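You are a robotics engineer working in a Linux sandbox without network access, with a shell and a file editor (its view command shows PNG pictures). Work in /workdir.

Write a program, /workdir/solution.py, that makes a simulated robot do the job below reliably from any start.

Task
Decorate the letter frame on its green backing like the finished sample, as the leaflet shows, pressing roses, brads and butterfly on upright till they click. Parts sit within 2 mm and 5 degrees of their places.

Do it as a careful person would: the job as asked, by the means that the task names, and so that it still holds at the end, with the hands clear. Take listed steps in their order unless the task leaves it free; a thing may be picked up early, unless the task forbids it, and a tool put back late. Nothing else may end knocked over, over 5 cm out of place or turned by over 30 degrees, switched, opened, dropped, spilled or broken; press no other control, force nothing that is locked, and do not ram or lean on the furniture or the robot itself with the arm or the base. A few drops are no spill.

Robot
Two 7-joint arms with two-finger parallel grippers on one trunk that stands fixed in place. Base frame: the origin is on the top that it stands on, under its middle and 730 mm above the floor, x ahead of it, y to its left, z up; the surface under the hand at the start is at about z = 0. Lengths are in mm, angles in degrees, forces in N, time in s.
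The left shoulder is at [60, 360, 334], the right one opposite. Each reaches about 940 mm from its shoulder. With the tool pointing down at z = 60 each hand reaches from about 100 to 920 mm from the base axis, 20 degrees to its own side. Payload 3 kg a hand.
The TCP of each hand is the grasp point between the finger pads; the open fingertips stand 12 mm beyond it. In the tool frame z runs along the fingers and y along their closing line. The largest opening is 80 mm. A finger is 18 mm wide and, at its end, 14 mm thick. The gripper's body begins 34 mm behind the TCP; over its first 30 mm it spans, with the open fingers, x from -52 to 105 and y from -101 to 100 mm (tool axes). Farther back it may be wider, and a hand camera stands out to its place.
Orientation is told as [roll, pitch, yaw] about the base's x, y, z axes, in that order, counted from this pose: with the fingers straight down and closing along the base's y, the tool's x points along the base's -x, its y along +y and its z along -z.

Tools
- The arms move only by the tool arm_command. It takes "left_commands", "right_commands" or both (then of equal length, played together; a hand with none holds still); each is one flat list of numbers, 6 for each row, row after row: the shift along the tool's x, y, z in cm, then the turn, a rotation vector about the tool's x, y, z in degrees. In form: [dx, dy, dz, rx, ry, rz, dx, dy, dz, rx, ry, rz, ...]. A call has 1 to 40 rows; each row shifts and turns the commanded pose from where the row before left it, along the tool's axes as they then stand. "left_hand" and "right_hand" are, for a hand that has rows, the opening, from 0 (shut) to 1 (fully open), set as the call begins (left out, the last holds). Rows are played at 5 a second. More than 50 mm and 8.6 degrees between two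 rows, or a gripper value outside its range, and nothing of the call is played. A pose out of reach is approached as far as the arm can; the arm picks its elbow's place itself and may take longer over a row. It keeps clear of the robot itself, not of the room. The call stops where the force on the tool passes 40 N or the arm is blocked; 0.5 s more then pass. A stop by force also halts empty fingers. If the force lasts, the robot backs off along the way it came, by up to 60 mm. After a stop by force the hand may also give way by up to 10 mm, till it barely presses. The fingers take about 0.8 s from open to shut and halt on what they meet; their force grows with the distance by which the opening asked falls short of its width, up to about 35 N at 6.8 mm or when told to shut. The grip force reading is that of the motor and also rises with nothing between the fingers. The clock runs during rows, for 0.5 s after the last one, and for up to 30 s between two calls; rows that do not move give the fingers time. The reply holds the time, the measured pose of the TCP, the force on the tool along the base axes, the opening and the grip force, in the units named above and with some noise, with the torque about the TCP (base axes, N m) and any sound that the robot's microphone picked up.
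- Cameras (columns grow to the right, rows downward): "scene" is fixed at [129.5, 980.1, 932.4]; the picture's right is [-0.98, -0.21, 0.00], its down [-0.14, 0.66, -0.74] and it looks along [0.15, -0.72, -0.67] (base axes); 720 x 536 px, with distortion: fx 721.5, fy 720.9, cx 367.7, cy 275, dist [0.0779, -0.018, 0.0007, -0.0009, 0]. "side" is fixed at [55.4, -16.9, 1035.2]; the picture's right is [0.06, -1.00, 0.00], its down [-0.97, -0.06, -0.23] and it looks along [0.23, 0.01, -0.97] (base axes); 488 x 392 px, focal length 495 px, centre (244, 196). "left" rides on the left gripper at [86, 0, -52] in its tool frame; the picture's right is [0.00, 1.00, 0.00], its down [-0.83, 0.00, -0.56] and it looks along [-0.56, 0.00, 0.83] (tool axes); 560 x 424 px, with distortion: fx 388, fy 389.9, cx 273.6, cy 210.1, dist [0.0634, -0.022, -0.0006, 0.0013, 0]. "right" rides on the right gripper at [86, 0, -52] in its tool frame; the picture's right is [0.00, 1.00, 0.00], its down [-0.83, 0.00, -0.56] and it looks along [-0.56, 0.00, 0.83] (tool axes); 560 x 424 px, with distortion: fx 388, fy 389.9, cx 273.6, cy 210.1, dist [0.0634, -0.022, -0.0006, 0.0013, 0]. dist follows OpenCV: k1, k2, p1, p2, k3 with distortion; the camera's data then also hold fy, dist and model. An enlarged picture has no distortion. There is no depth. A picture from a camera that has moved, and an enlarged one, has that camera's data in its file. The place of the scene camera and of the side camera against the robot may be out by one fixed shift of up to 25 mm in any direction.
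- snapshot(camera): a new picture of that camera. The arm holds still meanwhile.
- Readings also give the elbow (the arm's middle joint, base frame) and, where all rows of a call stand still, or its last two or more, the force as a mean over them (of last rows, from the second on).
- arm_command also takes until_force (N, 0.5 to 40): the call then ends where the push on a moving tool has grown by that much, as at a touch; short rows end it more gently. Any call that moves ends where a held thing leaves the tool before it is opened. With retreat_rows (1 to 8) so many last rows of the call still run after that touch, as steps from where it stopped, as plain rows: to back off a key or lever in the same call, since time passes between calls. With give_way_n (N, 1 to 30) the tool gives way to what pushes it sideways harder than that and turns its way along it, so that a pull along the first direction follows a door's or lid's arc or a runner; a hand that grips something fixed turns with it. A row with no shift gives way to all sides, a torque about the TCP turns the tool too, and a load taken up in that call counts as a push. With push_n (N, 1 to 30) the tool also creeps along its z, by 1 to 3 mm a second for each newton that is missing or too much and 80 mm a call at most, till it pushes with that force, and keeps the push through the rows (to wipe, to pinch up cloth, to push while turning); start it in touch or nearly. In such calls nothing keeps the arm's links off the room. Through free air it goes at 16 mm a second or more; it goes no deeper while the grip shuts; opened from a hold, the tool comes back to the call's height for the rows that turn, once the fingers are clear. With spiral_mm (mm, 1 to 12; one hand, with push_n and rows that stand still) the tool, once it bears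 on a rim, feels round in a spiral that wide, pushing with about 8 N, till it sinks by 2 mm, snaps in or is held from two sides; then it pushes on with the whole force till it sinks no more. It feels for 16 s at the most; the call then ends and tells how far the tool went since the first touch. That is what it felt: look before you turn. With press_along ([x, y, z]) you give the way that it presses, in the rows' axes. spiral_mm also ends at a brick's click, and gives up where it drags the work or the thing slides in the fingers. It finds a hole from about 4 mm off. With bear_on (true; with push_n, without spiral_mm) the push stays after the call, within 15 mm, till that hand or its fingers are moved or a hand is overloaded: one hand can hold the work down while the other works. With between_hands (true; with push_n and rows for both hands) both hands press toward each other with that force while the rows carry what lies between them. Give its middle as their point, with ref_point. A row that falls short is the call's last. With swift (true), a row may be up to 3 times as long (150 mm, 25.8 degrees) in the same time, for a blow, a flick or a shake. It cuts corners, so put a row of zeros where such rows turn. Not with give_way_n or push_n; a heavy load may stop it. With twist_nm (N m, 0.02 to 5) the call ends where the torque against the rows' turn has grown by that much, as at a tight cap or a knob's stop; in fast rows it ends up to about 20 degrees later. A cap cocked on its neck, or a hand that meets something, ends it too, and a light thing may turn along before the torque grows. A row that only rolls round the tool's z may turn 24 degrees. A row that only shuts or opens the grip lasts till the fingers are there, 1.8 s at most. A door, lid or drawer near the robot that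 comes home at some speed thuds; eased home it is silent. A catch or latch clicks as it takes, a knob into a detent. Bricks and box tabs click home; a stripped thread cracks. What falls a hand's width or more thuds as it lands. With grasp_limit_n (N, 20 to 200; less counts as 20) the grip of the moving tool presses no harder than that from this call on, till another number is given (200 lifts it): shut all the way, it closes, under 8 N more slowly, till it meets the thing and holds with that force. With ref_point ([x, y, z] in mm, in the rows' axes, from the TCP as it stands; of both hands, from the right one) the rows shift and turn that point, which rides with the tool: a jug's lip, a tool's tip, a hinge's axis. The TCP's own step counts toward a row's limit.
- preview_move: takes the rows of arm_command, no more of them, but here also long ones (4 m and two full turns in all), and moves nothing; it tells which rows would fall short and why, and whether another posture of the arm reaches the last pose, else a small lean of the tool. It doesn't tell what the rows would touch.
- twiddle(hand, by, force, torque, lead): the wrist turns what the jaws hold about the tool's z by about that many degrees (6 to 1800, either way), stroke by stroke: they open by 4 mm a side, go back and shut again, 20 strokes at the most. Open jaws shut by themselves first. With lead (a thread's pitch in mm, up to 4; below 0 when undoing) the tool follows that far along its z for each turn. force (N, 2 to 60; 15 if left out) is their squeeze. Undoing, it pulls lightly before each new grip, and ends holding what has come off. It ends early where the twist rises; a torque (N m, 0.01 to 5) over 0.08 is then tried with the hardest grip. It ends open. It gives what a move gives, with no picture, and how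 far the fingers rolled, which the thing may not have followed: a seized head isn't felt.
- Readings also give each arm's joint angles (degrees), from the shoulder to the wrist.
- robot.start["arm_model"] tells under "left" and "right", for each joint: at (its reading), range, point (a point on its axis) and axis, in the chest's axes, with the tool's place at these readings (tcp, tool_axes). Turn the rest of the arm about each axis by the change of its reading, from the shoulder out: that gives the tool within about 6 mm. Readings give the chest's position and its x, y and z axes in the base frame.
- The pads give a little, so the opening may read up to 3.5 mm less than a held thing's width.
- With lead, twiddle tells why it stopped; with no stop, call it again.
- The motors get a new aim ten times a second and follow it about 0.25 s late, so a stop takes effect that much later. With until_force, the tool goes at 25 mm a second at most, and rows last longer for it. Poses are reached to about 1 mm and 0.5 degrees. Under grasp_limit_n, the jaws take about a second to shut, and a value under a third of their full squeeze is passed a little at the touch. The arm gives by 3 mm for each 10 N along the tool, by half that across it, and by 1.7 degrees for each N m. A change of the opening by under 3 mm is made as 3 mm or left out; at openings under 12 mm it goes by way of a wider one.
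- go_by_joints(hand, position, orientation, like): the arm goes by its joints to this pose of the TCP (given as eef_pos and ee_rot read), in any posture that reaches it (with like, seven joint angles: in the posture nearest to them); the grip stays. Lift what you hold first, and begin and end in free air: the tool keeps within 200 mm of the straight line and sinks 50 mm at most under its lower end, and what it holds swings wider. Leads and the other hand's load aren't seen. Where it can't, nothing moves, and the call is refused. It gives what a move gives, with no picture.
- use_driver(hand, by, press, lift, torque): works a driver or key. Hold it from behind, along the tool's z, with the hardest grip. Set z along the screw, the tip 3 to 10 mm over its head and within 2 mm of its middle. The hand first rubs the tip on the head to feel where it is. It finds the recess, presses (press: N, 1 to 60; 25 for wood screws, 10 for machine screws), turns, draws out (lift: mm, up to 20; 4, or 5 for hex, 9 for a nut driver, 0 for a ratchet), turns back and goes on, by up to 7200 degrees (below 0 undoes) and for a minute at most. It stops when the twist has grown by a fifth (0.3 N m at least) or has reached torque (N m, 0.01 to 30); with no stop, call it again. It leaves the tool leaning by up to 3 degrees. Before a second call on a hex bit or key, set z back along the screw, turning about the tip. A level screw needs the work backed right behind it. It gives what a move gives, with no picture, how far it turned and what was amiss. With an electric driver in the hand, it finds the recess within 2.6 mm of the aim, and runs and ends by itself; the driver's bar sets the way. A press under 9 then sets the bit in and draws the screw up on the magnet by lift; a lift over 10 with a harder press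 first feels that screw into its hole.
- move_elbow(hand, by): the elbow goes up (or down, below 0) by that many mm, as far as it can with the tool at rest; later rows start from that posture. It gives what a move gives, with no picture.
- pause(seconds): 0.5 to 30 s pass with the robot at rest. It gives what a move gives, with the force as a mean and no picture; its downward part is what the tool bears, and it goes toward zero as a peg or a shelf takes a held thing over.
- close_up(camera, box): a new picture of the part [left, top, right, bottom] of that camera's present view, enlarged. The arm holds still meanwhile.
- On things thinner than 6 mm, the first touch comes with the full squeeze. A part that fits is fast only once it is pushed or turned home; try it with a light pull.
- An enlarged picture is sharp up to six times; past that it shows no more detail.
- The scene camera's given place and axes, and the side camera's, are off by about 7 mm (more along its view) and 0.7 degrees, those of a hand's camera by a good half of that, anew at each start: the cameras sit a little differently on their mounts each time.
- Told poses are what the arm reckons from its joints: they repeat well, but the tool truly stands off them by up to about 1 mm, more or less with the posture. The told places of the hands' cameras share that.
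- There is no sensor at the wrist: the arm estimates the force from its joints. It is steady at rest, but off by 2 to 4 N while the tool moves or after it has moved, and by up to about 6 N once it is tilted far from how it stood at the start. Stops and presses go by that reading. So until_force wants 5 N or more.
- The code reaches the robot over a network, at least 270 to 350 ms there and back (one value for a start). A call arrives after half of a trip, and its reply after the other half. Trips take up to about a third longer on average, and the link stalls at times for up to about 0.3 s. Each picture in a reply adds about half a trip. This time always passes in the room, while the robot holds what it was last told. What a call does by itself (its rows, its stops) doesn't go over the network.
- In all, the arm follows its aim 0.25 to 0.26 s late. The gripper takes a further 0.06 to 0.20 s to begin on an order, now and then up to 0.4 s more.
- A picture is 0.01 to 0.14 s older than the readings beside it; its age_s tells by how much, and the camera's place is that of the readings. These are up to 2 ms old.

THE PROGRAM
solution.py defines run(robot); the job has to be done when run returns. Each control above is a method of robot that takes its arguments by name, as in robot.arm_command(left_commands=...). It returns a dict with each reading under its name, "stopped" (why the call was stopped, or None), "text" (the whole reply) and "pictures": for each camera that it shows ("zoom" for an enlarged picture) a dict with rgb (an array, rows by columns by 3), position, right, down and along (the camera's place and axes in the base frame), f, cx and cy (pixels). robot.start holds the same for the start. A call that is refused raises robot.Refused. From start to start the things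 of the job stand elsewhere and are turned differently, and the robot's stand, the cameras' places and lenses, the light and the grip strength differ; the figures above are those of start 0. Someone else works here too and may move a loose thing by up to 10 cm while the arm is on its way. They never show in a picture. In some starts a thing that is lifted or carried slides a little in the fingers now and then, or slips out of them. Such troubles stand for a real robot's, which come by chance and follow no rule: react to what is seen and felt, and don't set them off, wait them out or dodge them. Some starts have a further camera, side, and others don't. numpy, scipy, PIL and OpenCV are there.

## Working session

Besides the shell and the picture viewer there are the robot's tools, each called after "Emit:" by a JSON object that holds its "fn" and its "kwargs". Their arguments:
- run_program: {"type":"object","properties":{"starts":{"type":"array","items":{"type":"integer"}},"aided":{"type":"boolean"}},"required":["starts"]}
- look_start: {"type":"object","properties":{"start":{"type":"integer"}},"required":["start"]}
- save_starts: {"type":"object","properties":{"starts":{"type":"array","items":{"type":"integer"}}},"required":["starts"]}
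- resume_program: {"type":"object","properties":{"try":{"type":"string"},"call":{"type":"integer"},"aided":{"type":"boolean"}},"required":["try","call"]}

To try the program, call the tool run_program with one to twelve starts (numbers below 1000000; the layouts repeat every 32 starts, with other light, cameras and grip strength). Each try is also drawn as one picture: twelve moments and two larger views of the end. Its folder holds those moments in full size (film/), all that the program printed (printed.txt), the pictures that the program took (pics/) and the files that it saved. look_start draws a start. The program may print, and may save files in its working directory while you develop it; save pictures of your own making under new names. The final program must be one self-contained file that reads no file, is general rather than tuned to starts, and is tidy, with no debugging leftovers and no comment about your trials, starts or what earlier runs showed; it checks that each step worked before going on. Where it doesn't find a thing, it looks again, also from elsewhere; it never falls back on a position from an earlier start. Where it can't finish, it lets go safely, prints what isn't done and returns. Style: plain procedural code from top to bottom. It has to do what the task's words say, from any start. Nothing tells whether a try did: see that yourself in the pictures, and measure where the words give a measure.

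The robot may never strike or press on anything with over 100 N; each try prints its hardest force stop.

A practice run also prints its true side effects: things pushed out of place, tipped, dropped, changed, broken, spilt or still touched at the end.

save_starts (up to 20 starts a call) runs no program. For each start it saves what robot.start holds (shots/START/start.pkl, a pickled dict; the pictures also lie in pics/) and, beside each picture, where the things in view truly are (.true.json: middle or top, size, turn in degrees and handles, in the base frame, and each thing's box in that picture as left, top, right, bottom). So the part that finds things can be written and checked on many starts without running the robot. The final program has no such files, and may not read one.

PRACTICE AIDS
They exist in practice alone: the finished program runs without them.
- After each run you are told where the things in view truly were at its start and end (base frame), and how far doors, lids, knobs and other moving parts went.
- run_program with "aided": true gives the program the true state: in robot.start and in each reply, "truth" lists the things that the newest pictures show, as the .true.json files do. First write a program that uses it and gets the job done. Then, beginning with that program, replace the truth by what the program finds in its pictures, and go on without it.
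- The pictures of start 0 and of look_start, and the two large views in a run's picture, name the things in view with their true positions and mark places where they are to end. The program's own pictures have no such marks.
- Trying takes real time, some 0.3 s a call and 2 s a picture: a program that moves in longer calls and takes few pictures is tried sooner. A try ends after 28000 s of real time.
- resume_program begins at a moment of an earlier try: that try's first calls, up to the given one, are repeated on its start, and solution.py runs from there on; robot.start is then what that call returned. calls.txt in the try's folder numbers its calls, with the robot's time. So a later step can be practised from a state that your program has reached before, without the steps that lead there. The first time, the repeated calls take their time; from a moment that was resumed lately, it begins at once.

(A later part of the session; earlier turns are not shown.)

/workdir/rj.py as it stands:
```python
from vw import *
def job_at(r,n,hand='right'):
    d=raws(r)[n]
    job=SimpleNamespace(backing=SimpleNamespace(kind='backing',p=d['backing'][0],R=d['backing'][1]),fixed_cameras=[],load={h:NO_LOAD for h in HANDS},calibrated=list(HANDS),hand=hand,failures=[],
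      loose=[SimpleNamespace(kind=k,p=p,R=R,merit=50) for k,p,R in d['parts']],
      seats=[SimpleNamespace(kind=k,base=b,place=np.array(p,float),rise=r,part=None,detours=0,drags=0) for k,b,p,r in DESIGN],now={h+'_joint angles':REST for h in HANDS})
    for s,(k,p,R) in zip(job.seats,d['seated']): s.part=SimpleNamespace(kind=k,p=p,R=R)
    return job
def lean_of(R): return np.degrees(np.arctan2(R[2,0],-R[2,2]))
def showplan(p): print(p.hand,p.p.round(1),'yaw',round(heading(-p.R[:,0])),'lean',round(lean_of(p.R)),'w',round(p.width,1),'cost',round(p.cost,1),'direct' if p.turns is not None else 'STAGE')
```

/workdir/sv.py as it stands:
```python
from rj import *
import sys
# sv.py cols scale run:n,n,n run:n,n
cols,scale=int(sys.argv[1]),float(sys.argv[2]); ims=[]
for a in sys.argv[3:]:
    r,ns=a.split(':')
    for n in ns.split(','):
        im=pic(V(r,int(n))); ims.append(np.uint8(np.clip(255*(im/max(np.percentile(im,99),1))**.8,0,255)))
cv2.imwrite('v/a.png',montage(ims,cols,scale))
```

```bash
cd /workdir && sed -n 72,175p runs/035_start161/log.txt | cut -c1-190
```

```text
plan frame left [374.7,-10.0,19.6] yaw 0 lean 0 w 44 cost -12.8 direct
  [81] t156.5 arm l [375.0,-9.8,20.0] [0.0,0.1,0.1] F[-0.3,-0.6,0.3] o53.0/0.1  {'until_force': 8.0, 'left_hand': 0.66} 
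  [82] t159.1 arm l [374.8,-9.8,20.0] [0.0,0.1,0.1] F[0.6,-0.7,1.3] o43.6/23.4  {'grasp_limit_n': 25, 'left_hand': 0.0} 
hold 39 frame shift [0.02,-0.07,-0.2] turn [0.0,-0.0,-0.0] s0.98 at [4.1,59.9,13.4] axis [0.003,0.0,-1.0]
  [84] t162.1 arm l [389.5,-9.4,144.8] [-0.1,0.1,0.1] F[-0.2,-0.9,-1.1] o43.6/23.4   
  [85] t164.5 go_ l [369.9,-265.1,156.7] [-0.3,0.2,-0.2] F[1.0,-0.1,-0.6] o43.6/23.2 [53,38,13,91,-10,52,69]  
  [86] t165.5 arm l [370.1,-265.0,158.0] [0.1,0.0,-0.2] F[-0.2,0.4,0.4] o43.6/22.8   
base [40] backing [350.82,-204.63,14.0] -90.04 moved [0.05,0.18,0.0] s0.81
  [88] t167.7 arm l [354.5,-264.4,73.1] [0.1,0.0,-0.2] F[0.3,-0.1,0.1] o43.6/22.8   
base [40, 41] backing [350.75,-204.65,14.0] -90.02 moved [-0.08,-0.02,-0.01] s0.73
hold 42 frame shift [-0.02,-0.01,-0.0] turn [-0.1,-0.0,-0.0] s0.94 at [4.0,59.9,13.4] axis [0.003,-0.002,-1.0]
goal [354.8,-264.6,27.9]
  [91] t172.4 arm l [354.4,-265.0,28.0] [0.0,0.0,-0.2] F[-0.6,1.2,2.1] o43.6/22.6  {'until_force': 8.0} 
  [92] t174.1 arm l [354.4,-264.9,27.0] [0.0,0.0,-0.2] F[-0.1,-0.1,0.6] o49.6/0.0  {'left_hand': 0.62} 
  [93] t176.0 arm l [354.9,-264.4,76.8] [0.0,0.0,-0.2] F[0.8,-0.1,-0.4] o49.6/0.0   
  [95] t178.2 arm l [369.5,-264.6,145.5] [0.0,0.0,-0.2] F[0.3,0.6,0.2] o49.6/0.1   
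measure [43, 44] frame [350.3,-204.9,14.1] yaw -90.2 tilt 0.2 s0.85 moved [-0.25,0.17,-0.15] [-0.2,0.1,-0.0]
inspect frame [350.3,-204.9,14.1] yaw -90.2 tilt 0.2 s0.85 [0.5,0.5,0.2] 
SEAT frame [0.0,0.0,0.0] t 178.2 real 445 cpu 60 call 96 OK [0.0,0.0,0.0] yaw -0.2 tilt 0.0 [0.0,0.0,0.2] s0.85 
plan curled swirl right [166.9,-442.5,24.1] yaw -57 lean 52 w 28.5 cost 25.3 STAGE
  [97] t198.5 go_ l [409.5,275.8,534.0] [8.7,4.9,0.8] F[0.5,0.5,1.4] o49.6/0.1 [16,-29,1,117,-6,100,17]  
  [98] t200.1 go_ l [340.7,360.0,608.6] [-0.1,0.1,0.1] F[0.4,-0.3,0.7] o49.6/0.2 [-0,-42,0,115,0,107,0]  
  [99] t202.8 go_ r [335.9,-401.4,216.8] [65.2,53.9,20.7] F[-2.7,2.3,3.6] o80.0/0.0 [14,15,-40,134,26,110,-28]  
  [100] t205.3 go_ r [165.8,-513.2,126.3] [19.2,51.0,-57.4] F[-0.3,0.1,1.4] o80.0/0.0 [30,69,-84,154,52,111,-55]  
  [101] t206.4 arm r [165.9,-513.1,126.2] [19.2,51.1,-57.4] F[-0.3,0.1,1.4] o80.0/0.1   
ident 45 1 [164.0,-426.0,0.0] curled swirl [165.2,-422.0,0.7] yaw -162.2 tilt 21.0 m92 s0.78 o0.07
plan curled swirl right [168.1,-444.3,19.8] yaw -61 lean 49 w 28.5 cost 31.9 STAGE
  [103] t217.0 arm r [168.5,-463.9,60.7] [11.8,48.5,-61.3] F[-2.1,0.6,-0.4] o37.6/0.1  {'right_hand': 0.47} 
measure [45, 46] curled swirl [164.9,-422.9,3.9] yaw -161.2 tilt 23.0 s0.79 moved [-0.09,0.94,-2.52] [0.4,2.2,-0.3]
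plan curled swirl right [167.1,-441.6,19.9] yaw -61 lean 49 w 28.7 cost 33.9 STAGE
  [105] t228.4 arm r [166.0,-442.0,20.4] [11.9,48.5,-61.2] F[-1.0,-1.0,3.0] o37.6/0.1  {'until_force': 8.0, 'right_hand': 0.47} 
  [106] t231.0 arm r [166.0,-442.0,20.5] [11.9,48.5,-61.2] F[-0.9,-1.1,3.2] o27.2/23.3  {'grasp_limit_n': 25, 'right_hand': 0.26} 
hold 47 curled swirl shift [0.77,0.03,-0.2] turn [-0.9,-1.4,0.2] s0.83 at [-0.1,2.1,24.9] axis [0.736,-0.268,-0.622]
  [108] t233.4 arm r [168.9,-466.9,84.7] [11.8,48.3,-61.3] F[-1.5,-0.5,-0.5] o19.4/0.0   stopped in row 5 (right hand): the held thing left the tool; the commanded pose is now the measured o
Setback: the curled swirl has slipped out of the fingers
  [109] t235.3 arm r [168.8,-466.8,84.5] [11.8,48.3,-61.3] F[-2.8,1.2,1.2] o27.4/0.0  {'right_hand': 0.34} 
  [110] t237.0 arm r [174.9,-505.1,133.8] [11.8,48.3,-61.3] F[-1.4,0.5,-1.1] o27.4/0.0   
  [111] t239.9 go_ r [220.7,-420.0,221.6] [66.2,67.2,16.6] F[-1.8,2.3,0.1] o27.4/0.1 [17,5,-54,150,15,108,-18]  
  [112] t242.6 go_ r [207.5,-484.3,338.4] [-0.2,33.8,-24.2] F[-0.8,1.6,1.2] o27.4/0.0 [-4,-48,-25,154,-15,106,8]  
  [113] t243.6 arm r [207.8,-484.1,338.3] [-0.1,33.9,-24.1] F[-0.9,1.6,1.1] o27.4/0.0   
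ident 49 11 [157.0,-458.0,0.0] curled swirl [134.7,-441.0,0.3] yaw -3.5 tilt 3.0 m40 s0.51 o0.11
plan curled swirl right [138.5,-460.1,20.4] yaw -51 lean 52 w 12.3 cost 27.6 STAGE
  [116] t253.3 go_ r [208.7,-415.5,187.3] [61.9,67.1,23.1] F[-2.2,2.6,2.1] o27.4/0.1 [19,11,-49,151,12,102,-24]  
  [117] t256.0 go_ r [182.0,-509.2,125.3] [-1.9,51.8,-51.2] F[-1.4,2.3,1.0] o27.4/0.0 [48,69,-82,153,46,101,-49]  
  [118] t257.1 arm r [182.0,-509.1,125.4] [-1.9,51.7,-51.2] F[-1.7,2.6,0.7] o27.4/0.1   
ident 50 1 [135.0,-441.0,0.0] curled swirl [135.3,-442.3,-0.1] yaw -3.6 tilt 3.0 m32 s0.47 o0.11
ident 50 11 [135.0,-441.0,0.0] long swirl [136.7,-440.1,0.1] yaw -161.1 tilt 3.9 m40 s0.50 o0.11
Setback: the curled swirl is not where it was seen
  [120] t262.0 arm r [182.0,-509.2,125.4] [-1.9,51.7,-51.2] F[-1.7,2.6,0.7] o35.4/0.1  {'right_hand': 0.44} 
REFUSED go_by_joints it found no way there; nothing moved {'hand': 'right', 'position': [156.95533057131587, -476.5020661251691, 338.80728821885344], 'orientation': [6.3611093629270335e-15, 
  [122] t267.4 arm r [156.4,-475.8,339.0] [-0.2,34.1,-57.2] F[-1.9,0.1,0.2] o35.4/0.0   
DRIFT right [48.0,69.0,-82.0,153.0,46.0,101.0,-49.0] [63.0,81.0,-132.0,156.0,22.0,121.0,-51.0] [-11.0,-63.0,-34.0,158.0,-12.0,110.0,36.0] gaps [110.0,80.0]
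  [123] t268.5 arm r [156.6,-476.0,338.9] [-0.2,34.1,-57.2] F[-1.8,0.2,0.2] o35.4/0.1   
ident 52 11 [51.0,-447.0,0.0] None
ident 53 11 [3.0,-453.0,0.0] None
ident 54 1 [241.0,-295.0,14.0] None
ident 55 11 [14.0,-436.0,0.0] pearl [20.9,-429.4,-0.0] yaw 4.1 tilt 3.3 m15 s0.61 o0.00
ident 56 11 [12.0,-439.0,0.0] pearl [23.3,-423.8,8.1] yaw -10.9 tilt 97.8 m16 s0.60 o0.01
ident 57 1 [246.0,-287.0,14.0] None
ident 58 1 [232.0,-304.0,6.0] None
ident 59 11 [10.0,-442.0,0.0] pearl [23.2,-423.0,7.1] yaw -8.7 tilt 90.0 m17 s0.64 o0.01
ident 60 1 [301.0,-175.0,14.0] None
ident 61 1 [245.0,-124.0,14.0] None
ident 62 1 [255.0,-302.0,14.0] None
ident 63 1 [234.0,-280.0,14.0] None
ident 64 1 [332.0,-301.0,14.0] None
ident 65 1 [253.0,-235.0,22.0] None
ident 66 1 [235.0,-224.0,14.0] None
ident 67 1 [252.0,-267.0,22.0] None
ident 68 1 [253.0,-217.0,22.0] None
ident 69 1 [235.0,-138.0,14.0] None
ident 70 1 [361.0,-302.0,14.0] None
ident 71 1 [301.0,-239.0,14.0] None
ident 72 1 [234.0,-194.0,14.0] None
ident 73 1 [271.0,-190.0,22.0] None
ident 74 1 [253.0,-179.0,22.0] None
  [148] t299.9 go_ r [194.2,-528.1,273.3] [-0.7,34.7,-49.6] F[-2.2,1.7,1.2] o35.4/0.1 [19,-71,-63,154,-33,109,48]  
  [149] t301.5 go_ r [196.9,-492.1,196.5] [0.0,45.1,-39.0] F[-1.5,1.1,2.5] o35.4/0.0 [31,-70,-80,157,-40,107,47]  
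  [150] t302.5 arm r [196.8,-492.1,196.6] [0.0,45.0,-39.0] F[-1.5,1.2,2.4] o35.4/0.1   
ident 76 11 [-6.0,-422.0,0.0] pearl [-28.7,-430.7,7.0] yaw 169.1 tilt 90.4 m18 s0.63 o0.02
ident 77 11 [-10.0,-417.0,0.0] pearl [-28.7,-430.7,7.2] yaw 168.4 tilt 91.6 m15 s0.57 o0.02
ident 78 11 [-9.0,-424.0,0.0] pearl [1.4,-419.1,-0.1] yaw 8.7 tilt 6.6 m15 s0.58 o0.03
ident 79 11 [-13.0,-419.0,0.0] pearl [-28.5,-430.5,7.5] yaw 170.4 tilt 93.6 m15 s0.57 o0.03
ident 80 11 [-15.0,-421.0,0.0] None
ident 81 11 [-4.0,-423.0,0.0] pearl [-28.8,-430.7,7.2] yaw 168.3 tilt 91.7 m17 s0.61 o0.03
ident 82 1 [233.0,-306.0,6.0] None
ident 83 11 [-6.0,-426.0,0.0] pearl [-28.6,-430.6,7.2] yaw 170.0 tilt 91.7 m17 s0.61 o0.03
ident 84 1 [239.0,-298.0,14.0] None
ident 85 1 [256.0,-304.0,6.0] None
ident 86 1 [246.0,-291.0,14.0] None
ident 87 11 [-12.0,-430.0,0.0] pearl [-28.8,-430.6,7.4] yaw 168.9 tilt 92.9 m16 s0.58 o0.03
ident 88 1 [235.0,-282.0,14.0] None
ident 89 11 [-8.0,-428.0,0.0] pearl [1.8,-419.2,-0.0] yaw 6.7 tilt 9.4 m14 s0.56 o0.03
ident 90 11 [-34.0,-422.0,0.0] pearl [-28.8,-430.7,7.3] yaw 168.8 tilt 92.0 m15 s0.57 o0.03
ident 91 11 [-2.0,-425.0,0.0] steel brad [20.4,-431.3,8.2] yaw -12.7 tilt 85.9 m16 s0.68 o0.03
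ident 92 11 [-4.0,-428.0,0.0] steel brad [20.4,-431.3,8.5] yaw 169.7 tilt 86.5 m16 s0.69 o0.03
ident 93 11 [-12.0,-433.0,0.0] pearl [-28.5,-430.5,7.6] yaw 170.1 tilt 94.0 m15 s0.57 o0.03
  [170] t353.4 go_ r [203.1,-485.5,196.6] [0.1,45.0,-33.8] F[-3.2,0.9,2.3] o35.4/0.1 [35,-71,-80,157,-41,109,47]  
  [171] t354.4 arm r [203.0,-485.5,196.6] [0.2,45.0,-33.9] F[-3.2,0.9,2.2] o35.4/0.1   
ident 95 11 [134.0,-456.0,0.0] long swirl [139.8,-451.0,0.3] yaw -141.1 tilt 15.2 m44 s0.52 o0.11
ident 96 11 [-8.0,-425.0,0.0] pearl [2.2,-428.1,8.0] yaw -16.6 tilt 96.8 m16 s0.59 o0.08
ident 97 11 [-13.0,-418.0,0.0] pearl [4.2,-415.6,7.8] yaw -13.1 tilt 95.5 m15 s0.58 o0.02
ident 98 11 [-6.0,-423.0,0.0] pearl [2.5,-428.1,7.7] yaw -17.3 tilt 95.4 m16 s0.59 o0.08
ident 99 11 [-15.0,-419.0,0.0] steel brad [2.6,-416.1,8.6] yaw 166.5 tilt 88.0 m15 s0.67 o0.04
```

```bash
cd /workdir && cat src/20_motion.py
```

```text
# ---------------------------------------------------------------- moving

CRUISE_FLOOR = 44.0
TOUCH = 8.0
STILL = [0.0] * 6
MOST_ROWS = 40


class Setback(Exception):
    """A step did not come off; the caller looks again and tries anew."""


def pose(job, hand):
    """The tool's measured place and axes."""
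    turned = Rotation.from_euler("xyz", job.now[hand + "_ee_rot"], degrees=True).as_matrix()
    return job.now[hand + "_eef_pos"] + job.bias[hand], turned @ DOWN


def joints_now(job, hand):
    return np.array(job.now[hand + "_joint angles"], float)


def opening_now(job, hand):
    return job.now[hand + "_opening"]


def forget(job, part):
    job.loose = [other for other in job.loose if other is not part]


def lose(job, part, where):
    """Notes that a part is no longer where it was, and where to look for it first."""
    forget(job, part)
    job.lost_at = np.r_[where[:2], 0]


def give_up_load(job):
    """Notes that the held part has left the fingers."""
    part, job.held, job.load[job.hand] = job.held, None, NO_LOAD
    lose(job, part, pose(job, job.hand)[0])
    raise Setback(f"the {part.kind} has slipped out of the fingers")


def loss_reported(job):
    return "left the tool" in str(job.now["stopped"])


def load_is_gone(job):
    """Whether the held part has left the fingers. A soft one is held too lightly to feel, so the camera decides."""
    part, opening = job.held, opening_now(job, job.hand)
    if KINDS[part.kind].soft:
        if loss_reported(job):
            sense_hold(job, firm_hold(part), part.share)
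        return loss_reported(job) and part.share < 0.3
    return loss_reported(job) or opening < 4 or opening < part.grip - 0.5 and job.now[job.hand + "_finger_force"] < 1


def command(job, hand, control, arguments):
    """Runs a control of the robot, listens for a part clicking on or popping off, and notices if the held part has gone."""
    try:
        job.now = control(**arguments)
    except job.robot.Refused as refusal:
        raise Setback(f"the arm refused a move: {refusal}") from None
    stopped = job.now["stopped"]
    for sound in re.findall("snap|click|pop", " ".join(re.findall("heard.*", job.now["text"]))):
        job.clicked = sound != "pop"
    if stopped or "out of reach" in job.now["text"] or norm(pose(job, hand)[0] - job.aim[hand][0]) > 20:
        job.aim[hand] = pose(job, hand)
    if job.held and hand == job.hand and load_is_gone(job):
        give_up_load(job)
    return stopped


def play(job, hand, rows, opening=None, **options):
    """One arm_command for one hand; gives the reason if it was stopped."""
    options[hand + "_commands"] = [float(v) for row in rows for v in row]
    if opening is not None:
        options[hand + "_hand"] = float(np.clip(opening / 80, 0, 1))
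    return command(job, hand, job.robot.arm_command, options)


def postures_along(job, hand, legs):
    """The postures in which the controller will follow straight legs; it turns the joints as little as it can."""
    way, (p0, R0) = [joints_now(job, hand)], pose(job, hand)
    for p, R, _ in legs:
        change = np.r_[p - p0, np.radians(twist_of(R @ R0.T))] / LEVERS
        count = int(norm(change) / 0.03) + 1
        for _ in range(count):
            step = np.linalg.lstsq(jacobians(hand, way[-1])[0] / LEVERS[:, None], change / count, rcond=0.005)[0]
            way.append(way[-1] + np.degrees(step))
        p0, R0 = p, R
    return np.array(way)


def arm_stays_clear(job, hand, legs):
    """Whether the arm's links keep off the room, the table and the other arm while the tool follows straight legs."""
    c, radius = ball_centres(hand, postures_along(job, hand, legs), ARM_BALLS), ARM_BALLS[:, 4]
    gaps = np.minimum((np.minimum(room_distance(job, c), c[..., 2] + 10) - radius).min(1),
                      other_arm_gaps(hand, c, radius, joints_now(job, OTHER[hand])) + 20)
    return gaps.min() > min(5, gaps[0] - 2)


def slide(job, hand, legs, rest=0, **options):
    """Moves the tool along straight legs, each given by the place and axes at its end and a speed."""
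    if not arm_stays_clear(job, hand, legs):
        raise Setback("the arm would brush against the room")
    rows = []
    for p, R, speed in legs:
        p0, R0 = job.aim[hand]
        spin = twist_of(R0.T @ R)
        count = int(np.ceil(max(norm(p - p0) / (0.2 * speed), norm(spin) / 8, 1)))
        rows += [np.r_[(R0 @ twist(spin * i / count)).T @ (p - p0) / count / 10, spin / count] for i in range(count)]
        job.aim[hand] = (p, R)
    rows += [STILL] * rest
    while len(rows) > MOST_ROWS:
        aim, first, rows = job.aim[hand], rows[:MOST_ROWS], rows[MOST_ROWS:]
        if play(job, hand, first, **options):
            return job.now["stopped"]
        job.aim[hand] = aim
    return play(job, hand, rows, **options)


def move(job, hand, p, R, **options):
    """A straight move through free air that has to arrive."""
    if slide(job, hand, [(p, R, 150)], 1, **options) and loss_reported(job):
        slide(job, hand, [(p, R, 150)], 1, **options)
    if job.now["stopped"] or norm(pose(job, hand)[0] - p) > 4:
        raise Setback("the arm did not get to its place")


def descend(job, hand, legs, near, **options):
    """Goes down along legs till the tool touches something; tells whether it did.

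    The force reading jumps at times, so a stop that is not near the end counts only if it comes twice at one place.
    """
    last = np.inf
    for _ in range(5):
        if not slide(job, hand, legs, until_force=TOUCH, **options):
            return False
        z = pose(job, hand)[0][2]
        if last - z < 1 or z - legs[-1][0][2] < near:
            break
        last, legs = z, [leg for leg in legs if leg[0][2] < z]
    return True


def between(a, b, step=4.0):
    return np.linspace(a, b, int(abs(b - a).max() / step) + 2)


def way_is_free(job, hand, a, b, needed):
    return clearance(job, hand, between(a, b), CRUISE_FLOOR - needed, joints_now(job, OTHER[hand])).min() >= needed


def find_way(job, hand, start, goal):
    """Postures to pass through from start to goal, all clear of the room and the robot."""
    other = joints_now(job, OTHER[hand])
    most = clearance(job, hand, np.array([start, goal]), 0, other).min()
    for needed, every in product((min(20, most - 2), min(8, most - 5)), (1, 4)):
        if way_is_free(job, hand, start, goal, needed):
            return [goal]
        share = job.random.uniform(0, 1, (600, 1))
        vias = start + share * (goal - start) + job.random.normal(0, 1, (600, 7)) * job.random.uniform(3, 35, (600, 1))
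        vias += job.random.uniform(0, 1, (600, 1)) ** 2 * (REST - vias) * [1, 1, 1, 1, 1, 1, 0]
        vias = np.clip(vias, JOINT_LOW + 8, JOINT_HIGH - 8)
        vias = vias[clearance(job, hand, vias, CRUISE_FLOOR, other) > 25]
        vias = vias[np.argsort(norm(vias - start, axis=1) + norm(vias - goal, axis=1))][::every][:100]
        outward, inward = [], []
        for via in vias:
            leaves, arrives = way_is_free(job, hand, start, via, needed), way_is_free(job, hand, via, goal, needed)
            if leaves and arrives:
                return [via, goal]
            if leaves or arrives:
                (outward if leaves else inward).append(via)
        for a in outward[:6]:
            for b in inward[:6]:
                if way_is_free(job, hand, a, b, needed):
                    return [a, b, goal]
    raise Setback("there is no free way for the arm")


def reach_by_joints(job, hand, p, R, posture):
    """Sends the arm by its joints to a pose; tells whether the controller took the order."""
    angles, before = Rotation.from_matrix(R @ DOWN).as_euler("xyz", degrees=True), job.now
    try:
        command(job, hand, job.robot.go_by_joints, {
            "hand": hand, "position": (p - job.bias[hand]).tolist(), "orientation": angles.tolist(), "like": posture.tolist()})
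    except Setback:
        if job.now is not before:
            raise
        return False
    job.aim[hand] = pose(job, hand) if job.now["stopped"] else (p, R)
    return True


def swing(job, hand, goal, target=None):
    """Takes the arm to a posture, in legs short enough to keep to the checked way.

    Where the controller will not go by the joints, the tool follows the same way by rows.
    """
    stops = [joints_now(job, hand)]
    for corner in find_way(job, hand, stops[0], goal):
        stops += list(between(stops[-1], corner, 75.0)[1:])
    for before, stop in zip(stops, stops[1:]):
        origins, axes = link_frames(hand, between(before, stop, 10.0)[1:])
        legs = [(p, R, 180) for p, R in zip(origins[:, 7], axes[:, 7])]
        if target and stop is stops[-1]:
            legs[-1] = (*target, 180)
        p, R, _ = legs[-1]
        if not reach_by_joints(job, hand, p, R, stop):
            slide(job, hand, legs, 1)
        elif loss_reported(job):
            reach_by_joints(job, hand, p, R, stop)
        if job.now["stopped"] or norm(pose(job, hand)[0] - p) > 8:
            raise Setback("the arm was stopped on its way")


def park(job, hand):
    if abs(joints_now(job, hand) - REST).max() > 5:
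        swing(job, hand, REST)


def best_posture(job, hand, p, R, near, floor=0.0, pull=1.0, opening=80.0):
    """The easiest posture for a tool pose, with a liking for those near a given one; and its cost."""
    J = postures(hand, p, R)
    if not len(J):
        return None, np.inf
    free = clearance(job, hand, J, floor, opening=opening)
    cost = strain(hand, J) + 6 * np.maximum(1 - free / 25, 0) ** 2 + 8 * np.maximum(3 - free, 0)
    elbow_room = room_distance(job, link_frames(hand, J)[0][:, 3]) - 60
    cost += pull * (norm(J - near, axis=1) / 150) ** 2 + 20 * np.maximum(1 - elbow_room / 90, 0) ** 2
    return J[np.argmin(cost)], cost.min()


def go_to(job, hand, p, R, posture):
    """Takes the tool through free air to a pose, after getting the other arm out of the way."""
    park(job, OTHER[hand])
    job.hand = hand
    swing(job, hand, posture, (p, R))
    play(job, hand, [STILL])
```

```bash
cd /workdir && sed -n 369,470p runs/035_start161/log.txt | grep -v "None$" | cut -c1-170; python3 sv.py 3 0.7 035_start161:45,46,47,49,50,95
```

```text
SEAT curled swirl [-65.0,70.0,8.0] t 666.0 real 1216 cpu 343 call 381 MISSING 
plan long swirl right [419.1,-564.7,19.2] yaw 115 lean 0 w 12.6 cost 21.8 STAGE
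  [382] t676.0 go_ l [340.7,360.0,609.2] [-0.2,0.1,0.1] F[-0.3,0.2,2.5] o49.6/0.0 [-0,-42,0,115,0,107,0]  
  [383] t678.7 go_ r [471.6,-467.3,380.6] [0.5,-0.6,56.8] F[-1.5,1.8,1.4] o35.4/0.1 [-9,-23,-5,135,-1,68,-70]  
  [384] t681.3 go_ r [413.7,-549.9,149.5] [0.9,0.0,114.8] F[-0.3,0.3,1.2] o35.4/0.1 [-16,-4,-12,156,-3,29,-140]  
  [385] t682.3 arm r [413.7,-549.9,149.5] [0.9,0.0,114.9] F[-0.4,0.3,0.7] o35.4/0.0   
ident 279 1 [426.0,-560.0,6.0] long swirl [426.4,-560.2,5.2] yaw -149.5 tilt 7.0 m105 s0.81 o0.04
plan long swirl right [416.5,-558.2,20.4] yaw 105 lean -11 w 13 cost 16.2 STAGE
  [387] t684.9 arm r [416.9,-562.0,64.9] [0.2,-10.9,105.7] F[-2.1,-0.1,1.2] o22.4/0.0  {'right_hand': 0.28} 
measure [279, 280] long swirl [425.7,-559.2,2.4] yaw -148.9 tilt 9.6 s0.48 moved [0.17,-0.34,0.74] [-1.0,-0.5,-0.2]
Setback: the long swirl does not show as it should
  [389] t687.7 arm r [416.9,-561.9,65.0] [0.2,-10.8,105.3] F[-1.2,0.4,1.2] o30.4/0.1  {'right_hand': 0.38} 
  [390] t689.4 arm r [414.7,-555.1,147.9] [0.2,-10.8,105.3] F[-1.2,0.9,0.6] o30.4/0.0   
drag long swirl [139.8,-451.0,0.3] yaw -141.1 tilt 15.2 right [135.1,-452.2,13.5] [3.6,-2.6,14.3] yaw -36 lean 54 cost 7.3 shift [-0.0,-30.0,0.0]
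  [391] t693.7 go_ r [310.6,-554.2,157.9] [48.5,0.5,39.5] F[-2.9,2.4,0.0] o30.4/0.0 [24,21,-65,137,20,86,-99]  
  [392] t696.2 go_ r [192.8,-494.3,131.0] [-0.1,53.9,-35.9] F[-1.9,0.9,-0.7] o30.4/0.0 [57,71,-82,153,44,101,-55]  
  [393] t697.2 arm r [192.8,-494.3,131.0] [0.1,54.0,-35.7] F[-1.9,1.0,-0.7] o30.4/0.1   
ident 281 1 [140.0,-450.0,0.0] long swirl [140.2,-450.7,-0.0] yaw -141.8 tilt 7.1 m43 s0.52 o0.12
ident 281 11 [140.0,-450.0,0.0] long swirl [140.2,-450.7,-0.0] yaw -141.8 tilt 7.1 m43 s0.52 o0.12
  [395] t702.8 arm r [154.6,-467.2,66.3] [0.1,54.0,-35.8] F[-2.1,0.8,3.5] o0.0/0.6  {'right_hand': 0.0} 
  [396] t707.5 arm r [137.8,-455.0,24.4] [0.1,54.0,-35.8] F[-2.5,2.7,4.3] o0.0/0.9  {'until_force': 8.0} stopped in row 19 (right hand): the force on the tool changed by 
  [397] t710.9 arm r [138.2,-484.0,24.0] [0.4,54.2,-35.6] F[-1.4,5.5,8.4] o0.0/1.3  {'until_force': 18} 
  [398] t713.2 arm r [157.1,-497.4,68.4] [0.1,54.0,-35.8] F[-2.8,2.0,0.0] o0.0/1.2   
  [399] t715.3 arm r [157.1,-497.3,68.4] [0.1,54.0,-35.8] F[-2.6,1.9,0.0] o49.8/0.1  {'right_hand': 0.62} 
  [400] t717.0 arm r [195.5,-525.9,133.1] [0.1,54.0,-35.8] F[-3.2,2.4,0.3] o49.8/0.0   
plan long swirl right [132.3,-478.9,17.7] yaw -72 lean 46 w 13 cost 22.8 STAGE
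  [401] t722.8 go_ r [161.8,-533.2,126.2] [-5.8,46.2,-72.1] F[0.0,2.2,0.7] o49.8/0.1 [38,72,-85,155,51,103,-43]  
  [402] t723.9 arm r [162.3,-532.9,126.3] [-5.8,46.2,-71.8] F[0.2,0.0,1.7] o49.8/0.1   
ident 282 1 [141.0,-479.0,0.0] long swirl [140.9,-468.2,0.2] yaw -141.7 tilt 6.9 m35 s0.48 o0.11
ident 282 11 [141.0,-479.0,0.0] curled swirl [136.4,-459.0,-0.2] yaw -4.0 tilt 1.4 m36 s0.49 o0.10
Setback: the long swirl is not where it was seen
  [404] t729.5 arm r [162.3,-532.9,126.2] [-5.8,46.2,-71.8] F[0.1,0.1,1.7] o57.8/0.0  {'right_hand': 0.72} 
  [405] t731.6 go_ r [192.9,-448.2,138.1] [9.6,72.8,-59.2] F[-2.4,0.5,0.7] o57.8/0.0 [26,37,-70,152,35,102,-25]  
  [406] t733.9 go_ r [203.0,-424.7,237.7] [50.2,69.3,2.0] F[-2.2,2.7,-0.6] o57.8/0.0 [10,-7,-50,153,9,107,-6]  
  [407] t736.3 go_ r [175.2,-502.8,338.9] [-0.2,33.8,-33.1] F[-3.7,1.8,-0.4] o57.8/0.0 [-7,-53,-31,154,-18,109,13]  
  [408] t737.3 arm r [175.5,-502.6,338.7] [-0.1,34.0,-33.0] F[-3.6,1.7,-0.3] o57.8/0.0   
ident 289 11 [-12.0,-436.0,0.0] pearl [-19.0,-431.9,6.9] yaw 169.6 tilt 88.9 m14 s0.56 o0.03
  [431] t780.9 go_ r [134.5,-561.0,197.0] [-0.3,44.9,-94.2] F[-0.3,0.9,0.7] o57.8/0.0 [-5,-68,-82,156,-34,96,60]  
  [432] t781.9 arm r [134.5,-560.9,197.2] [-0.2,44.8,-94.1] F[-0.3,0.9,0.6] o57.8/0.0   
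ident 309 11 [-12.0,-415.0,0.0] pearl [-26.0,-425.1,0.6] yaw 5.4 tilt 19.9 m13 s0.54 o0.12
ident 310 11 [-12.0,-417.0,0.0] pearl [-31.9,-425.5,11.9] yaw 84.4 tilt 125.4 m13 s0.55 o0.12
ident 311 11 [-41.0,-417.0,0.0] pearl [-41.6,-422.5,8.7] yaw 81.3 tilt 102.0 m13 s0.54 o0.12
ident 314 11 [-29.0,-426.0,0.0] steel brad [-32.9,-419.5,9.0] yaw -3.6 tilt 90.2 m16 s0.65 o0.13
ident 316 11 [-25.0,-412.0,0.0] pearl [-41.2,-423.0,9.6] yaw 87.5 tilt 109.9 m14 s0.55 o0.12
ident 317 11 [-12.0,-422.0,0.0] pearl [-32.0,-425.4,11.8] yaw 87.9 tilt 124.0 m15 s0.58 o0.12
  [446] t825.0 go_ r [229.0,-479.8,196.9] [-0.3,44.8,-43.3] F[-2.7,0.3,0.5] o57.8/0.2 [37,-69,-81,155,-38,103,53]  
  [447] t826.0 arm r [228.7,-479.9,196.8] [-0.2,44.8,-43.4] F[-2.7,0.3,0.5] o57.8/0.0   
ident 321 11 [-19.0,-417.0,0.0] pearl [-11.6,-421.2,8.8] yaw 79.6 tilt 100.8 m21 s0.67 o0.03
ident 322 11 [-2.0,-428.0,0.0] steel brad [-6.0,-428.6,8.3] yaw 169.7 tilt 86.1 m21 s0.75 o0.04
ident 325 11 [-12.0,-425.0,0.0] steel brad [-6.1,-428.6,8.3] yaw -17.0 tilt 86.2 m20 s0.74 o0.04
ident 327 11 [-23.0,-417.0,0.0] steel brad [-6.1,-428.6,8.3] yaw 156.7 tilt 86.5 m21 s0.75 o0.04
ident 329 11 [-26.0,-434.0,0.0] steel brad [-5.3,-429.8,9.2] yaw -10.4 tilt 91.6 m14 s0.64 o0.04
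ident 332 11 [-30.0,-433.0,0.0] steel brad [-5.4,-429.8,9.0] yaw -11.4 tilt 91.1 m14 s0.64 o0.04
ident 333 11 [-23.0,-434.0,0.0] steel brad [-7.4,-440.5,9.6] yaw 173.0 tilt 95.8 m15 s0.65 o0.04
ident 335 11 [-17.0,-416.0,0.0] steel brad [-6.1,-428.6,8.3] yaw -16.0 tilt 86.8 m21 s0.76 o0.04
ident 336 11 [-25.0,-418.0,0.0] steel brad [-5.9,-428.6,8.2] yaw -13.6 tilt 85.9 m20 s0.75 o0.04
ident 337 11 [-32.0,-432.0,0.0] steel brad [-5.2,-429.8,9.2] yaw 169.3 tilt 91.4 m13 s0.62 o0.04
ident 339 11 [-21.0,-433.0,0.0] steel brad [-6.0,-428.6,8.4] yaw 167.5 tilt 86.2 m21 s0.75 o0.04
ident 342 11 [-22.0,-419.0,0.0] steel brad [-4.3,-418.4,8.3] yaw 169.9 tilt 86.8 m21 s0.75 o0.04
ident 343 11 [-17.0,-433.0,0.0] steel brad [-3.7,-418.3,9.1] yaw -9.9 tilt 94.4 m21 s0.75 o0.04
ident 344 11 [-24.0,-431.0,0.0] steel brad [-6.0,-428.6,8.4] yaw 166.9 tilt 86.4 m21 s0.76 o0.04
ident 347 11 [-22.0,-414.0,0.0] steel brad [-6.1,-428.6,8.3] yaw -16.7 tilt 86.6 m22 s0.77 o0.04
```

View /workdir/v/a.png

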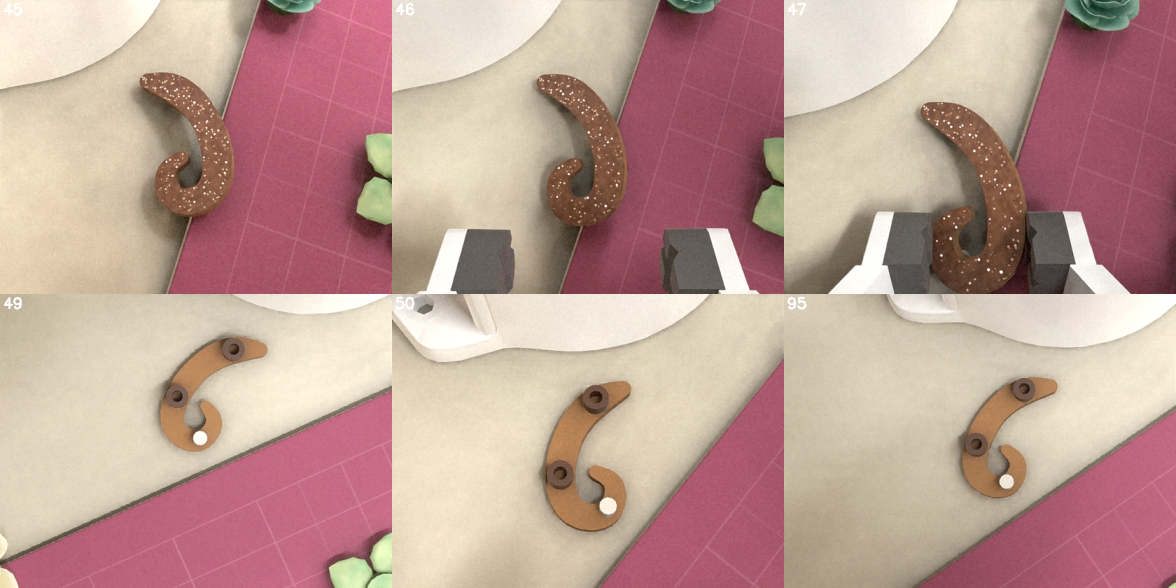

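```bash
cd /workdir
for d in runs/03[0235]_*; do grep -H -B3 "left the tool" $d/log.txt | grep -E "left the tool" | sed -E 's/runs\///; s/\/log.txt//; s/the commanded.*//' | cut -c1-190; done; echo; grep -c "slipped out" runs/03[0235]_*/log.txt | grep -v ":0" | tr '\n' ' '
```

```text
030_start101:  [618] t1039.1 arm l [276.0,-138.3,24.1] [0.1,0.2,122.5] F[-1.9,0.4,-0.7] o31.8/1.5  {'grasp_limit_n': 25, 'left_hand': 0.41} head pan, tilt: [-1.4, 64.0] stopped in row 5 (lef
030_start70:  [706] t1183.8 arm r [354.8,-448.7,24.1] [0.3,0.1,-38.9] F[4.1,1.3,0.3] o33.2/1.5   stopped in row 1 (right hand): the held thing left the tool; 
030_start71:  [97] t145.9 go_ l [423.7,145.7,148.5] [-0.6,2.0,-120.5] F[-0.2,0.3,-0.5] o21.8/0.0 [3,-1,28,152,-3,30,-87]  stopped (left hand): the held thing left the tool; 
030_start77:  [656] t1070.3 arm l [347.7,-246.5,23.2] [0.2,0.0,-65.0] F[0.9,0.6,2.1] o33.1/1.3  {'grasp_limit_n': 25, 'left_hand': 0.41} stopped in row 5 (left hand): the held thing left the
030_start82:  [621] t997.4 arm l [246.9,-216.3,24.1] [-0.1,-0.1,-120.1] F[3.0,-1.8,3.8] o27.9/1.9  {'grasp_limit_n': 25, 'left_hand': 0.41} stops so far: 1, the hardest at 40 N stopped in ro
030_start88:  [773] t1278.8 arm l [344.9,-325.6,23.3] [-0.1,-0.2,-30.5] F[0.6,-3.9,1.2] o32.9/1.4  {'grasp_limit_n': 25, 'left_hand': 0.41} hardest press of base, trunk or arm so far: 130 N 
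030_start96:  [566] t808.3 arm r [411.3,-172.1,19.5] [-0.1,0.0,0.0] F[1.0,-0.6,1.1] o47.0/1.1  {'grasp_limit_n': 25, 'right_hand': 0.59} stopped in row 4 (right hand): the held thing left th
030_start96:  [1097] t1561.4 arm l [343.3,-357.8,23.0] [0.2,-0.1,-6.0] F[-0.9,0.7,2.4] o28.3/1.2  {'grasp_limit_n': 25, 'left_hand': 0.41} stopped in row 7 (left hand): the held thing left t
032_start129:  [139] t251.0 arm r [175.6,-459.7,81.3] [-0.3,54.1,-71.1] F[0.8,-1.9,1.5] o0.0/21.7   stopped in row 5 (right hand): the held thing left the tool; 
032_start130:  [266] t464.8 arm l [262.6,-347.2,20.2] [0.0,0.0,-129.8] F[1.1,-2.9,0.8] o46.9/0.0  {'grasp_limit_n': 25, 'left_hand': 0.59} stopped in row 2 (left hand): the held thing left t
032_start131:  [687] t1148.1 arm l [263.1,-232.1,24.0] [0.1,0.0,-90.2] F[-0.6,0.7,1.0] o33.0/1.7  {'grasp_limit_n': 25, 'left_hand': 0.41} head pan, tilt: [7.6, 64.2] stops so far: 1, the ha
032_start139:  [921] t1642.1 arm r [399.1,-383.6,23.8] [0.0,0.2,57.5] F[0.7,0.5,0.3] o32.1/2.4  {'grasp_limit_n': 25, 'right_hand': 0.41} stopped in row 1 (right hand): the held thing left t
032_start143:  [132] t246.6 arm l [175.4,-290.6,55.6] [-0.2,54.2,60.4] F[0.1,-1.0,-0.6] o0.0/31.9   stopped in row 4 (left hand): the held thing left the tool; 
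032_start149:  [638] t1043.5 arm l [225.2,-260.5,24.4] [-0.1,0.0,-114.8] F[0.5,3.3,0.5] o26.1/9.4  {'grasp_limit_n': 25, 'left_hand': 0.41} stopped in row 2 (left hand): the held thing left 
032_start151:  [185] t334.8 go_ l [297.4,-103.9,162.9] [-0.4,0.4,-173.9] F[-1.4,0.8,1.4] o0.0/18.6 [33,12,30,133,-11,37,-103]  heard: thud stopped (left hand): the held thing left the tool; 
032_start151:  [244] t434.8 arm l [420.5,-219.7,131.1] [0.1,-0.3,-157.0] F[-1.5,-0.4,1.5] o5.0/0.0   stopped in row 7 (left hand): the held thing left the tool; 
032_start151:  [302] t534.8 go_ r [359.1,131.5,162.8] [-0.2,-0.6,142.0] F[0.5,-0.4,-1.1] o2.2/0.1 [32,20,27,122,-13,41,-75]  heard: thud stopped (right hand): the held thing left the tool; 
032_start151:  [317] t560.6 arm l [359.9,114.0,113.4] [-0.2,0.0,-16.7] F[-1.5,-0.3,0.3] o9.9/0.1   stopped in row 6 (left hand): the held thing left the tool; 
032_start151:  [810] t1364.1 arm l [157.5,-250.3,22.4] [0.3,45.2,3.1] F[-1.8,0.3,3.4] o32.9/1.0  {'grasp_limit_n': 25, 'left_hand': 0.41} stopped in row 4 (left hand): the held thing left th
032_start151:  [851] t1432.8 arm l [307.6,-236.9,24.1] [0.0,-0.1,-128.1] F[-1.9,-1.8,2.8] o33.2/0.9  {'grasp_limit_n': 25, 'left_hand': 0.41} stopped in row 5 (left hand): the held thing lef
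032_start156:  [835] t1538.3 arm l [250.6,-216.3,24.1] [0.0,-0.1,-91.8] F[-0.4,3.0,0.6] o29.5/2.4  {'grasp_limit_n': 25, 'left_hand': 0.41} stopped in row 3 (left hand): the held thing left 
032_start159:  [229] t411.4 arm l [300.9,-341.8,20.4] [-0.2,0.0,-76.6] F[-1.2,0.2,1.5] o47.0/0.0  {'grasp_limit_n': 25, 'left_hand': 0.59} stopped in row 4 (left hand): the held thing left t
032_start159:  [870] t1540.5 go_ r [408.0,-264.0,154.7] [19.8,4.3,-10.2] F[2.0,1.6,-0.3] o33.0/1.5 [-40,-18,54,160,58,42,-24]  stopped (right hand): the held thing left the tool; 
032_start49:  [601] t1020.6 arm l [305.1,-174.8,26.9] [-0.1,-0.2,140.8] F[-0.3,0.9,1.5] o33.0/0.6  {'grasp_limit_n': 25, 'left_hand': 0.41} stopped in row 4 (left hand): the held thing left 
032_start71:  [89] t159.8 arm l [430.7,95.6,72.0] [0.1,-0.1,-90.0] F[1.3,1.0,1.3] o28.7/0.1   stopped in row 4 (left hand): the held thing left the tool; 
032_start71:  [701] t1164.6 arm l [213.1,-169.1,24.4] [0.1,-0.1,-178.7] F[0.4,-0.9,-2.2] o32.2/2.1  {'grasp_limit_n': 25, 'left_hand': 0.41} stopped in row 2 (left hand): the held thing left
032_start88:  [713] t1174.3 arm l [344.2,-325.2,24.2] [0.0,-0.1,-30.5] F[-1.4,-4.6,-0.2] o32.1/0.8  {'grasp_limit_n': 25, 'left_hand': 0.41} stopped in row 4 (left hand): the held thing left
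033_start129:  [111] t220.5 go_ r [403.1,-393.9,217.9] [54.6,31.8,-4.1] F[-0.6,-1.8,-0.9] o20.0/0.1 [30,4,-58,141,41,90,-29]  heard: thud stopped (right hand): the held thing left the tool; 
033_start129:  [221] t427.7 go_ r [340.4,-16.7,130.4] [-3.1,6.1,40.7] F[2.6,-0.7,1.2] o9.2/0.0 [10,9,40,144,-13,37,20]  heard: thud stopped (right hand): the held thing left the tool; 
033_start129:  [716] t1297.8 arm r [169.0,-571.8,20.5] [-0.2,49.0,-5.5] F[1.1,0.1,0.5] o33.2/0.8  {'grasp_limit_n': 25, 'right_hand': 0.41} stops so far: 1 stopped in row 7 (right hand): the
033_start130:  [285] t489.9 arm l [263.3,-346.6,20.5] [0.2,0.0,-129.6] F[-0.5,-2.0,0.6] o45.8/1.8  {'grasp_limit_n': 25, 'left_hand': 0.59} stopped in row 2 (left hand): the held thing left 
033_start130:  [760] t1295.8 arm l [276.1,-270.5,24.2] [0.1,-0.1,-152.8] F[0.6,-2.3,3.0] o32.9/0.7  {'grasp_limit_n': 25, 'left_hand': 0.41} stopped in row 4 (left hand): the held thing left
033_start151:  [180] t340.4 arm l [426.8,-216.5,90.8] [0.2,-0.4,-156.9] F[-0.5,0.1,0.6] o13.0/0.1   stopped in row 5 (left hand): the held thing left the tool; 
033_start151:  [306] t544.4 arm l [400.1,-205.7,20.5] [0.0,0.0,-60.3] F[-0.6,0.0,0.9] o47.1/0.6  {'grasp_limit_n': 25, 'left_hand': 0.59} stopped in row 5 (left hand): the held thing left th
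033_start151:  [700] t1182.2 arm l [157.4,-250.7,22.4] [0.0,45.1,3.2] F[-1.0,-0.1,3.4] o32.2/1.4  {'grasp_limit_n': 25, 'left_hand': 0.41} stopped in row 3 (left hand): the held thing left t
033_start151:  [722] t1220.0 arm l [334.5,-254.6,28.4] [0.0,24.9,-119.9] F[-1.7,1.0,2.0] o32.5/1.0  {'grasp_limit_n': 25, 'left_hand': 0.41} stopped in row 2 (left hand): the held thing left
033_start151:  [743] t1254.5 arm l [336.6,-281.6,24.3] [0.0,0.1,-68.0] F[-1.7,-0.4,1.4] o32.5/0.9  {'grasp_limit_n': 25, 'left_hand': 0.41} stopped in row 3 (left hand): the held thing left 
033_start159:  [740] t1284.0 arm l [382.5,-326.6,144.9] [-0.1,0.0,15.5] F[-2.1,-0.5,1.5] o24.2/0.0   stopped in row 8 (left hand): the held thing left the tool; 
033_start159:  [788] t1374.3 arm r [344.3,-424.8,23.5] [0.2,-0.1,-15.9] F[0.9,0.8,-0.6] o32.0/1.7  {'grasp_limit_n': 25, 'right_hand': 0.41} stopped in row 1 (right hand): the held thing lef
033_start168:  [772] t1332.8 arm r [295.5,-500.8,25.7] [0.2,52.2,-9.7] F[-2.4,0.2,-1.6] o32.9/1.4  {'grasp_limit_n': 25, 'right_hand': 0.41} stopped in row 3 (right hand): the held thing lef
033_start170:  [89] t172.2 arm r [348.4,354.8,146.3] [0.1,-0.4,89.7] F[0.1,-0.8,1.5] o31.6/0.2   heard: thud stopped in row 8 (right hand): the held thing left the tool; 
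033_start170:  [575] t989.8 arm l [160.1,-198.8,23.8] [0.0,25.1,-2.4] F[-2.0,1.4,0.6] o32.0/1.2  {'grasp_limit_n': 25, 'left_hand': 0.41} stopped in row 2 (left hand): the held thing left th
033_start170:  [597] t1027.4 arm l [263.5,-158.2,23.5] [0.2,0.1,-170.1] F[-1.5,1.1,0.2] o32.6/0.4  {'grasp_limit_n': 25, 'left_hand': 0.41} stopped in row 2 (left hand): the held thing left 
033_start172:  [715] t1231.6 arm r [185.9,-537.7,26.0] [0.1,51.9,-29.0] F[-1.4,-3.0,1.4] o31.1/1.8  {'grasp_limit_n': 25, 'right_hand': 0.41} stopped in row 1 (right hand): the held thing le
035_start161:  [108] t233.4 arm r [168.9,-466.9,84.7] [11.8,48.3,-61.3] F[-1.5,-0.5,-0.5] o19.4/0.0   stopped in row 5 (right hand): the held thing left the tool; 
035_start161:  [641] t1157.4 arm r [253.5,-409.4,22.8] [-0.1,52.1,-11.9] F[-1.6,0.3,0.7] o46.8/0.8  {'grasp_limit_n': 25, 'right_hand': 0.59} stopped in row 4 (right hand): the held thing le
035_start161:  [702] t1263.8 arm l [399.9,-354.6,20.2] [-0.2,0.0,178.5] F[-0.8,0.6,1.2] o47.0/1.5  {'grasp_limit_n': 25, 'left_hand': 0.59} stopped in row 4 (left hand): the held thing left 
035_start161:  [1155] t2057.2 arm l [352.2,-356.2,24.3] [0.1,0.2,-45.0] F[0.4,0.6,1.3] o32.0/0.9  {'grasp_limit_n': 25, 'left_hand': 0.41} stopped in row 5 (left hand): the held thing left t
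035_start174:  [331] t611.0 arm l [429.7,-273.5,85.7] [0.1,-0.3,4.1] F[1.1,-0.5,-0.3] o0.0/32.9   heard: thud stopped in row 3 (left hand): the held thing left the tool; 
035_start174:  [650] t1174.8 arm r [203.5,-512.6,26.0] [0.0,52.2,-17.7] F[-0.2,2.6,1.9] o32.9/0.9  {'grasp_limit_n': 25, 'right_hand': 0.41} stopped in row 4 (right hand): the held thing lef
035_start175:  [758] t1447.2 arm r [342.5,-580.7,23.6] [0.2,25.2,-80.4] F[-0.5,0.9,0.2] o33.0/0.5  {'grasp_limit_n': 25, 'right_hand': 0.41} stopped in row 6 (right hand): the held thing lef
035_start175:  [782] t1496.6 arm r [411.1,-505.9,23.6] [0.1,-0.1,37.3] F[0.9,1.0,0.3] o33.0/1.5  {'grasp_limit_n': 25, 'right_hand': 0.41} stopped in row 4 (right hand): the held thing left 
035_start179:  [169] t308.0 arm l [443.9,-43.8,142.7] [-0.1,-0.1,2.3] F[-0.6,0.3,-0.1] o24.1/0.2   stopped in row 7 (left hand): the held thing left the tool; 
035_start179:  [562] t971.4 go_ l [231.9,-93.1,96.8] [2.6,-5.4,96.8] F[-0.6,0.1,-0.3] o16.3/0.0 [13,28,53,134,-35,40,-170]  stopped (left hand): the held thing left the tool; 
035_start179:  [660] t1143.8 arm l [315.6,-140.5,147.1] [-0.1,-10.9,3.8] F[-1.4,1.2,0.7] o16.6/0.1   heard: thud stopped in row 8 (left hand): the held thing left the tool; 
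035_start179:  [767] t1335.4 arm l [280.7,-263.3,23.8] [0.2,0.0,-28.2] F[-0.4,-0.9,0.6] o32.2/0.9  {'grasp_limit_n': 25, 'left_hand': 0.41} stopped in row 4 (left hand): the held thing left 
035_start180:  [637] t1118.6 arm l [221.5,-280.4,23.3] [-0.1,25.0,73.2] F[-0.7,-0.4,-1.6] o35.0/0.7  {'grasp_limit_n': 25, 'left_hand': 0.44} head pan, tilt: [18.0, 65.7] stopped in row 4 (l
035_start180:  [666] t1177.8 arm l [292.7,-187.0,24.0] [0.1,-0.1,-25.9] F[-0.8,-1.6,-0.2] o32.3/1.4  {'grasp_limit_n': 25, 'left_hand': 0.41} head pan, tilt: [18.0, 65.7] stopped in row 5 (l
035_start182:  [380] t695.7 arm l [324.9,53.8,45.3] [0.4,0.0,-106.1] F[-4.6,-0.5,3.4] o47.3/0.5  {'until_force': 8.0} stopped in row 12 (left hand): the held thing left the tool; 
035_start182:  [433] t784.0 arm l [295.1,147.5,73.1] [0.3,48.7,45.4] F[-1.9,0.6,1.4] o0.0/24.4   stopped in row 5 (left hand): the held thing left the tool; 
035_start185:  [257] t454.1 arm l [400.0,-269.6,19.7] [0.0,0.1,-84.1] F[1.0,-0.2,4.0] o46.9/1.0  {'grasp_limit_n': 25, 'left_hand': 0.59} stopped in row 4 (left hand): the held thing left th
035_start189:  [101] t189.3 arm r [462.2,-340.8,144.0] [0.2,-0.4,12.4] F[0.1,-1.3,0.1] o8.9/0.0   heard: thud stopped in row 8 (right hand): the held thing left the tool; 

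runs/030_start71/log.txt:1 runs/032_start129/log.txt:1 runs/032_start143/log.txt:1 runs/032_start151/log.txt:4 runs/032_start71/log.txt:1 runs/033_start129/log.txt:2 runs/033_start151/log.txt:1 runs/033_start159/log.txt:1 runs/033_start170/log.txt:1 runs/035_start161/log.txt:1 runs/035_start174/log.txt:1 runs/035_start176/log.txt:1 runs/035_start179/log.txt:3 runs/035_start182/log.txt:2 runs/035_start189/log.txt:3 
```

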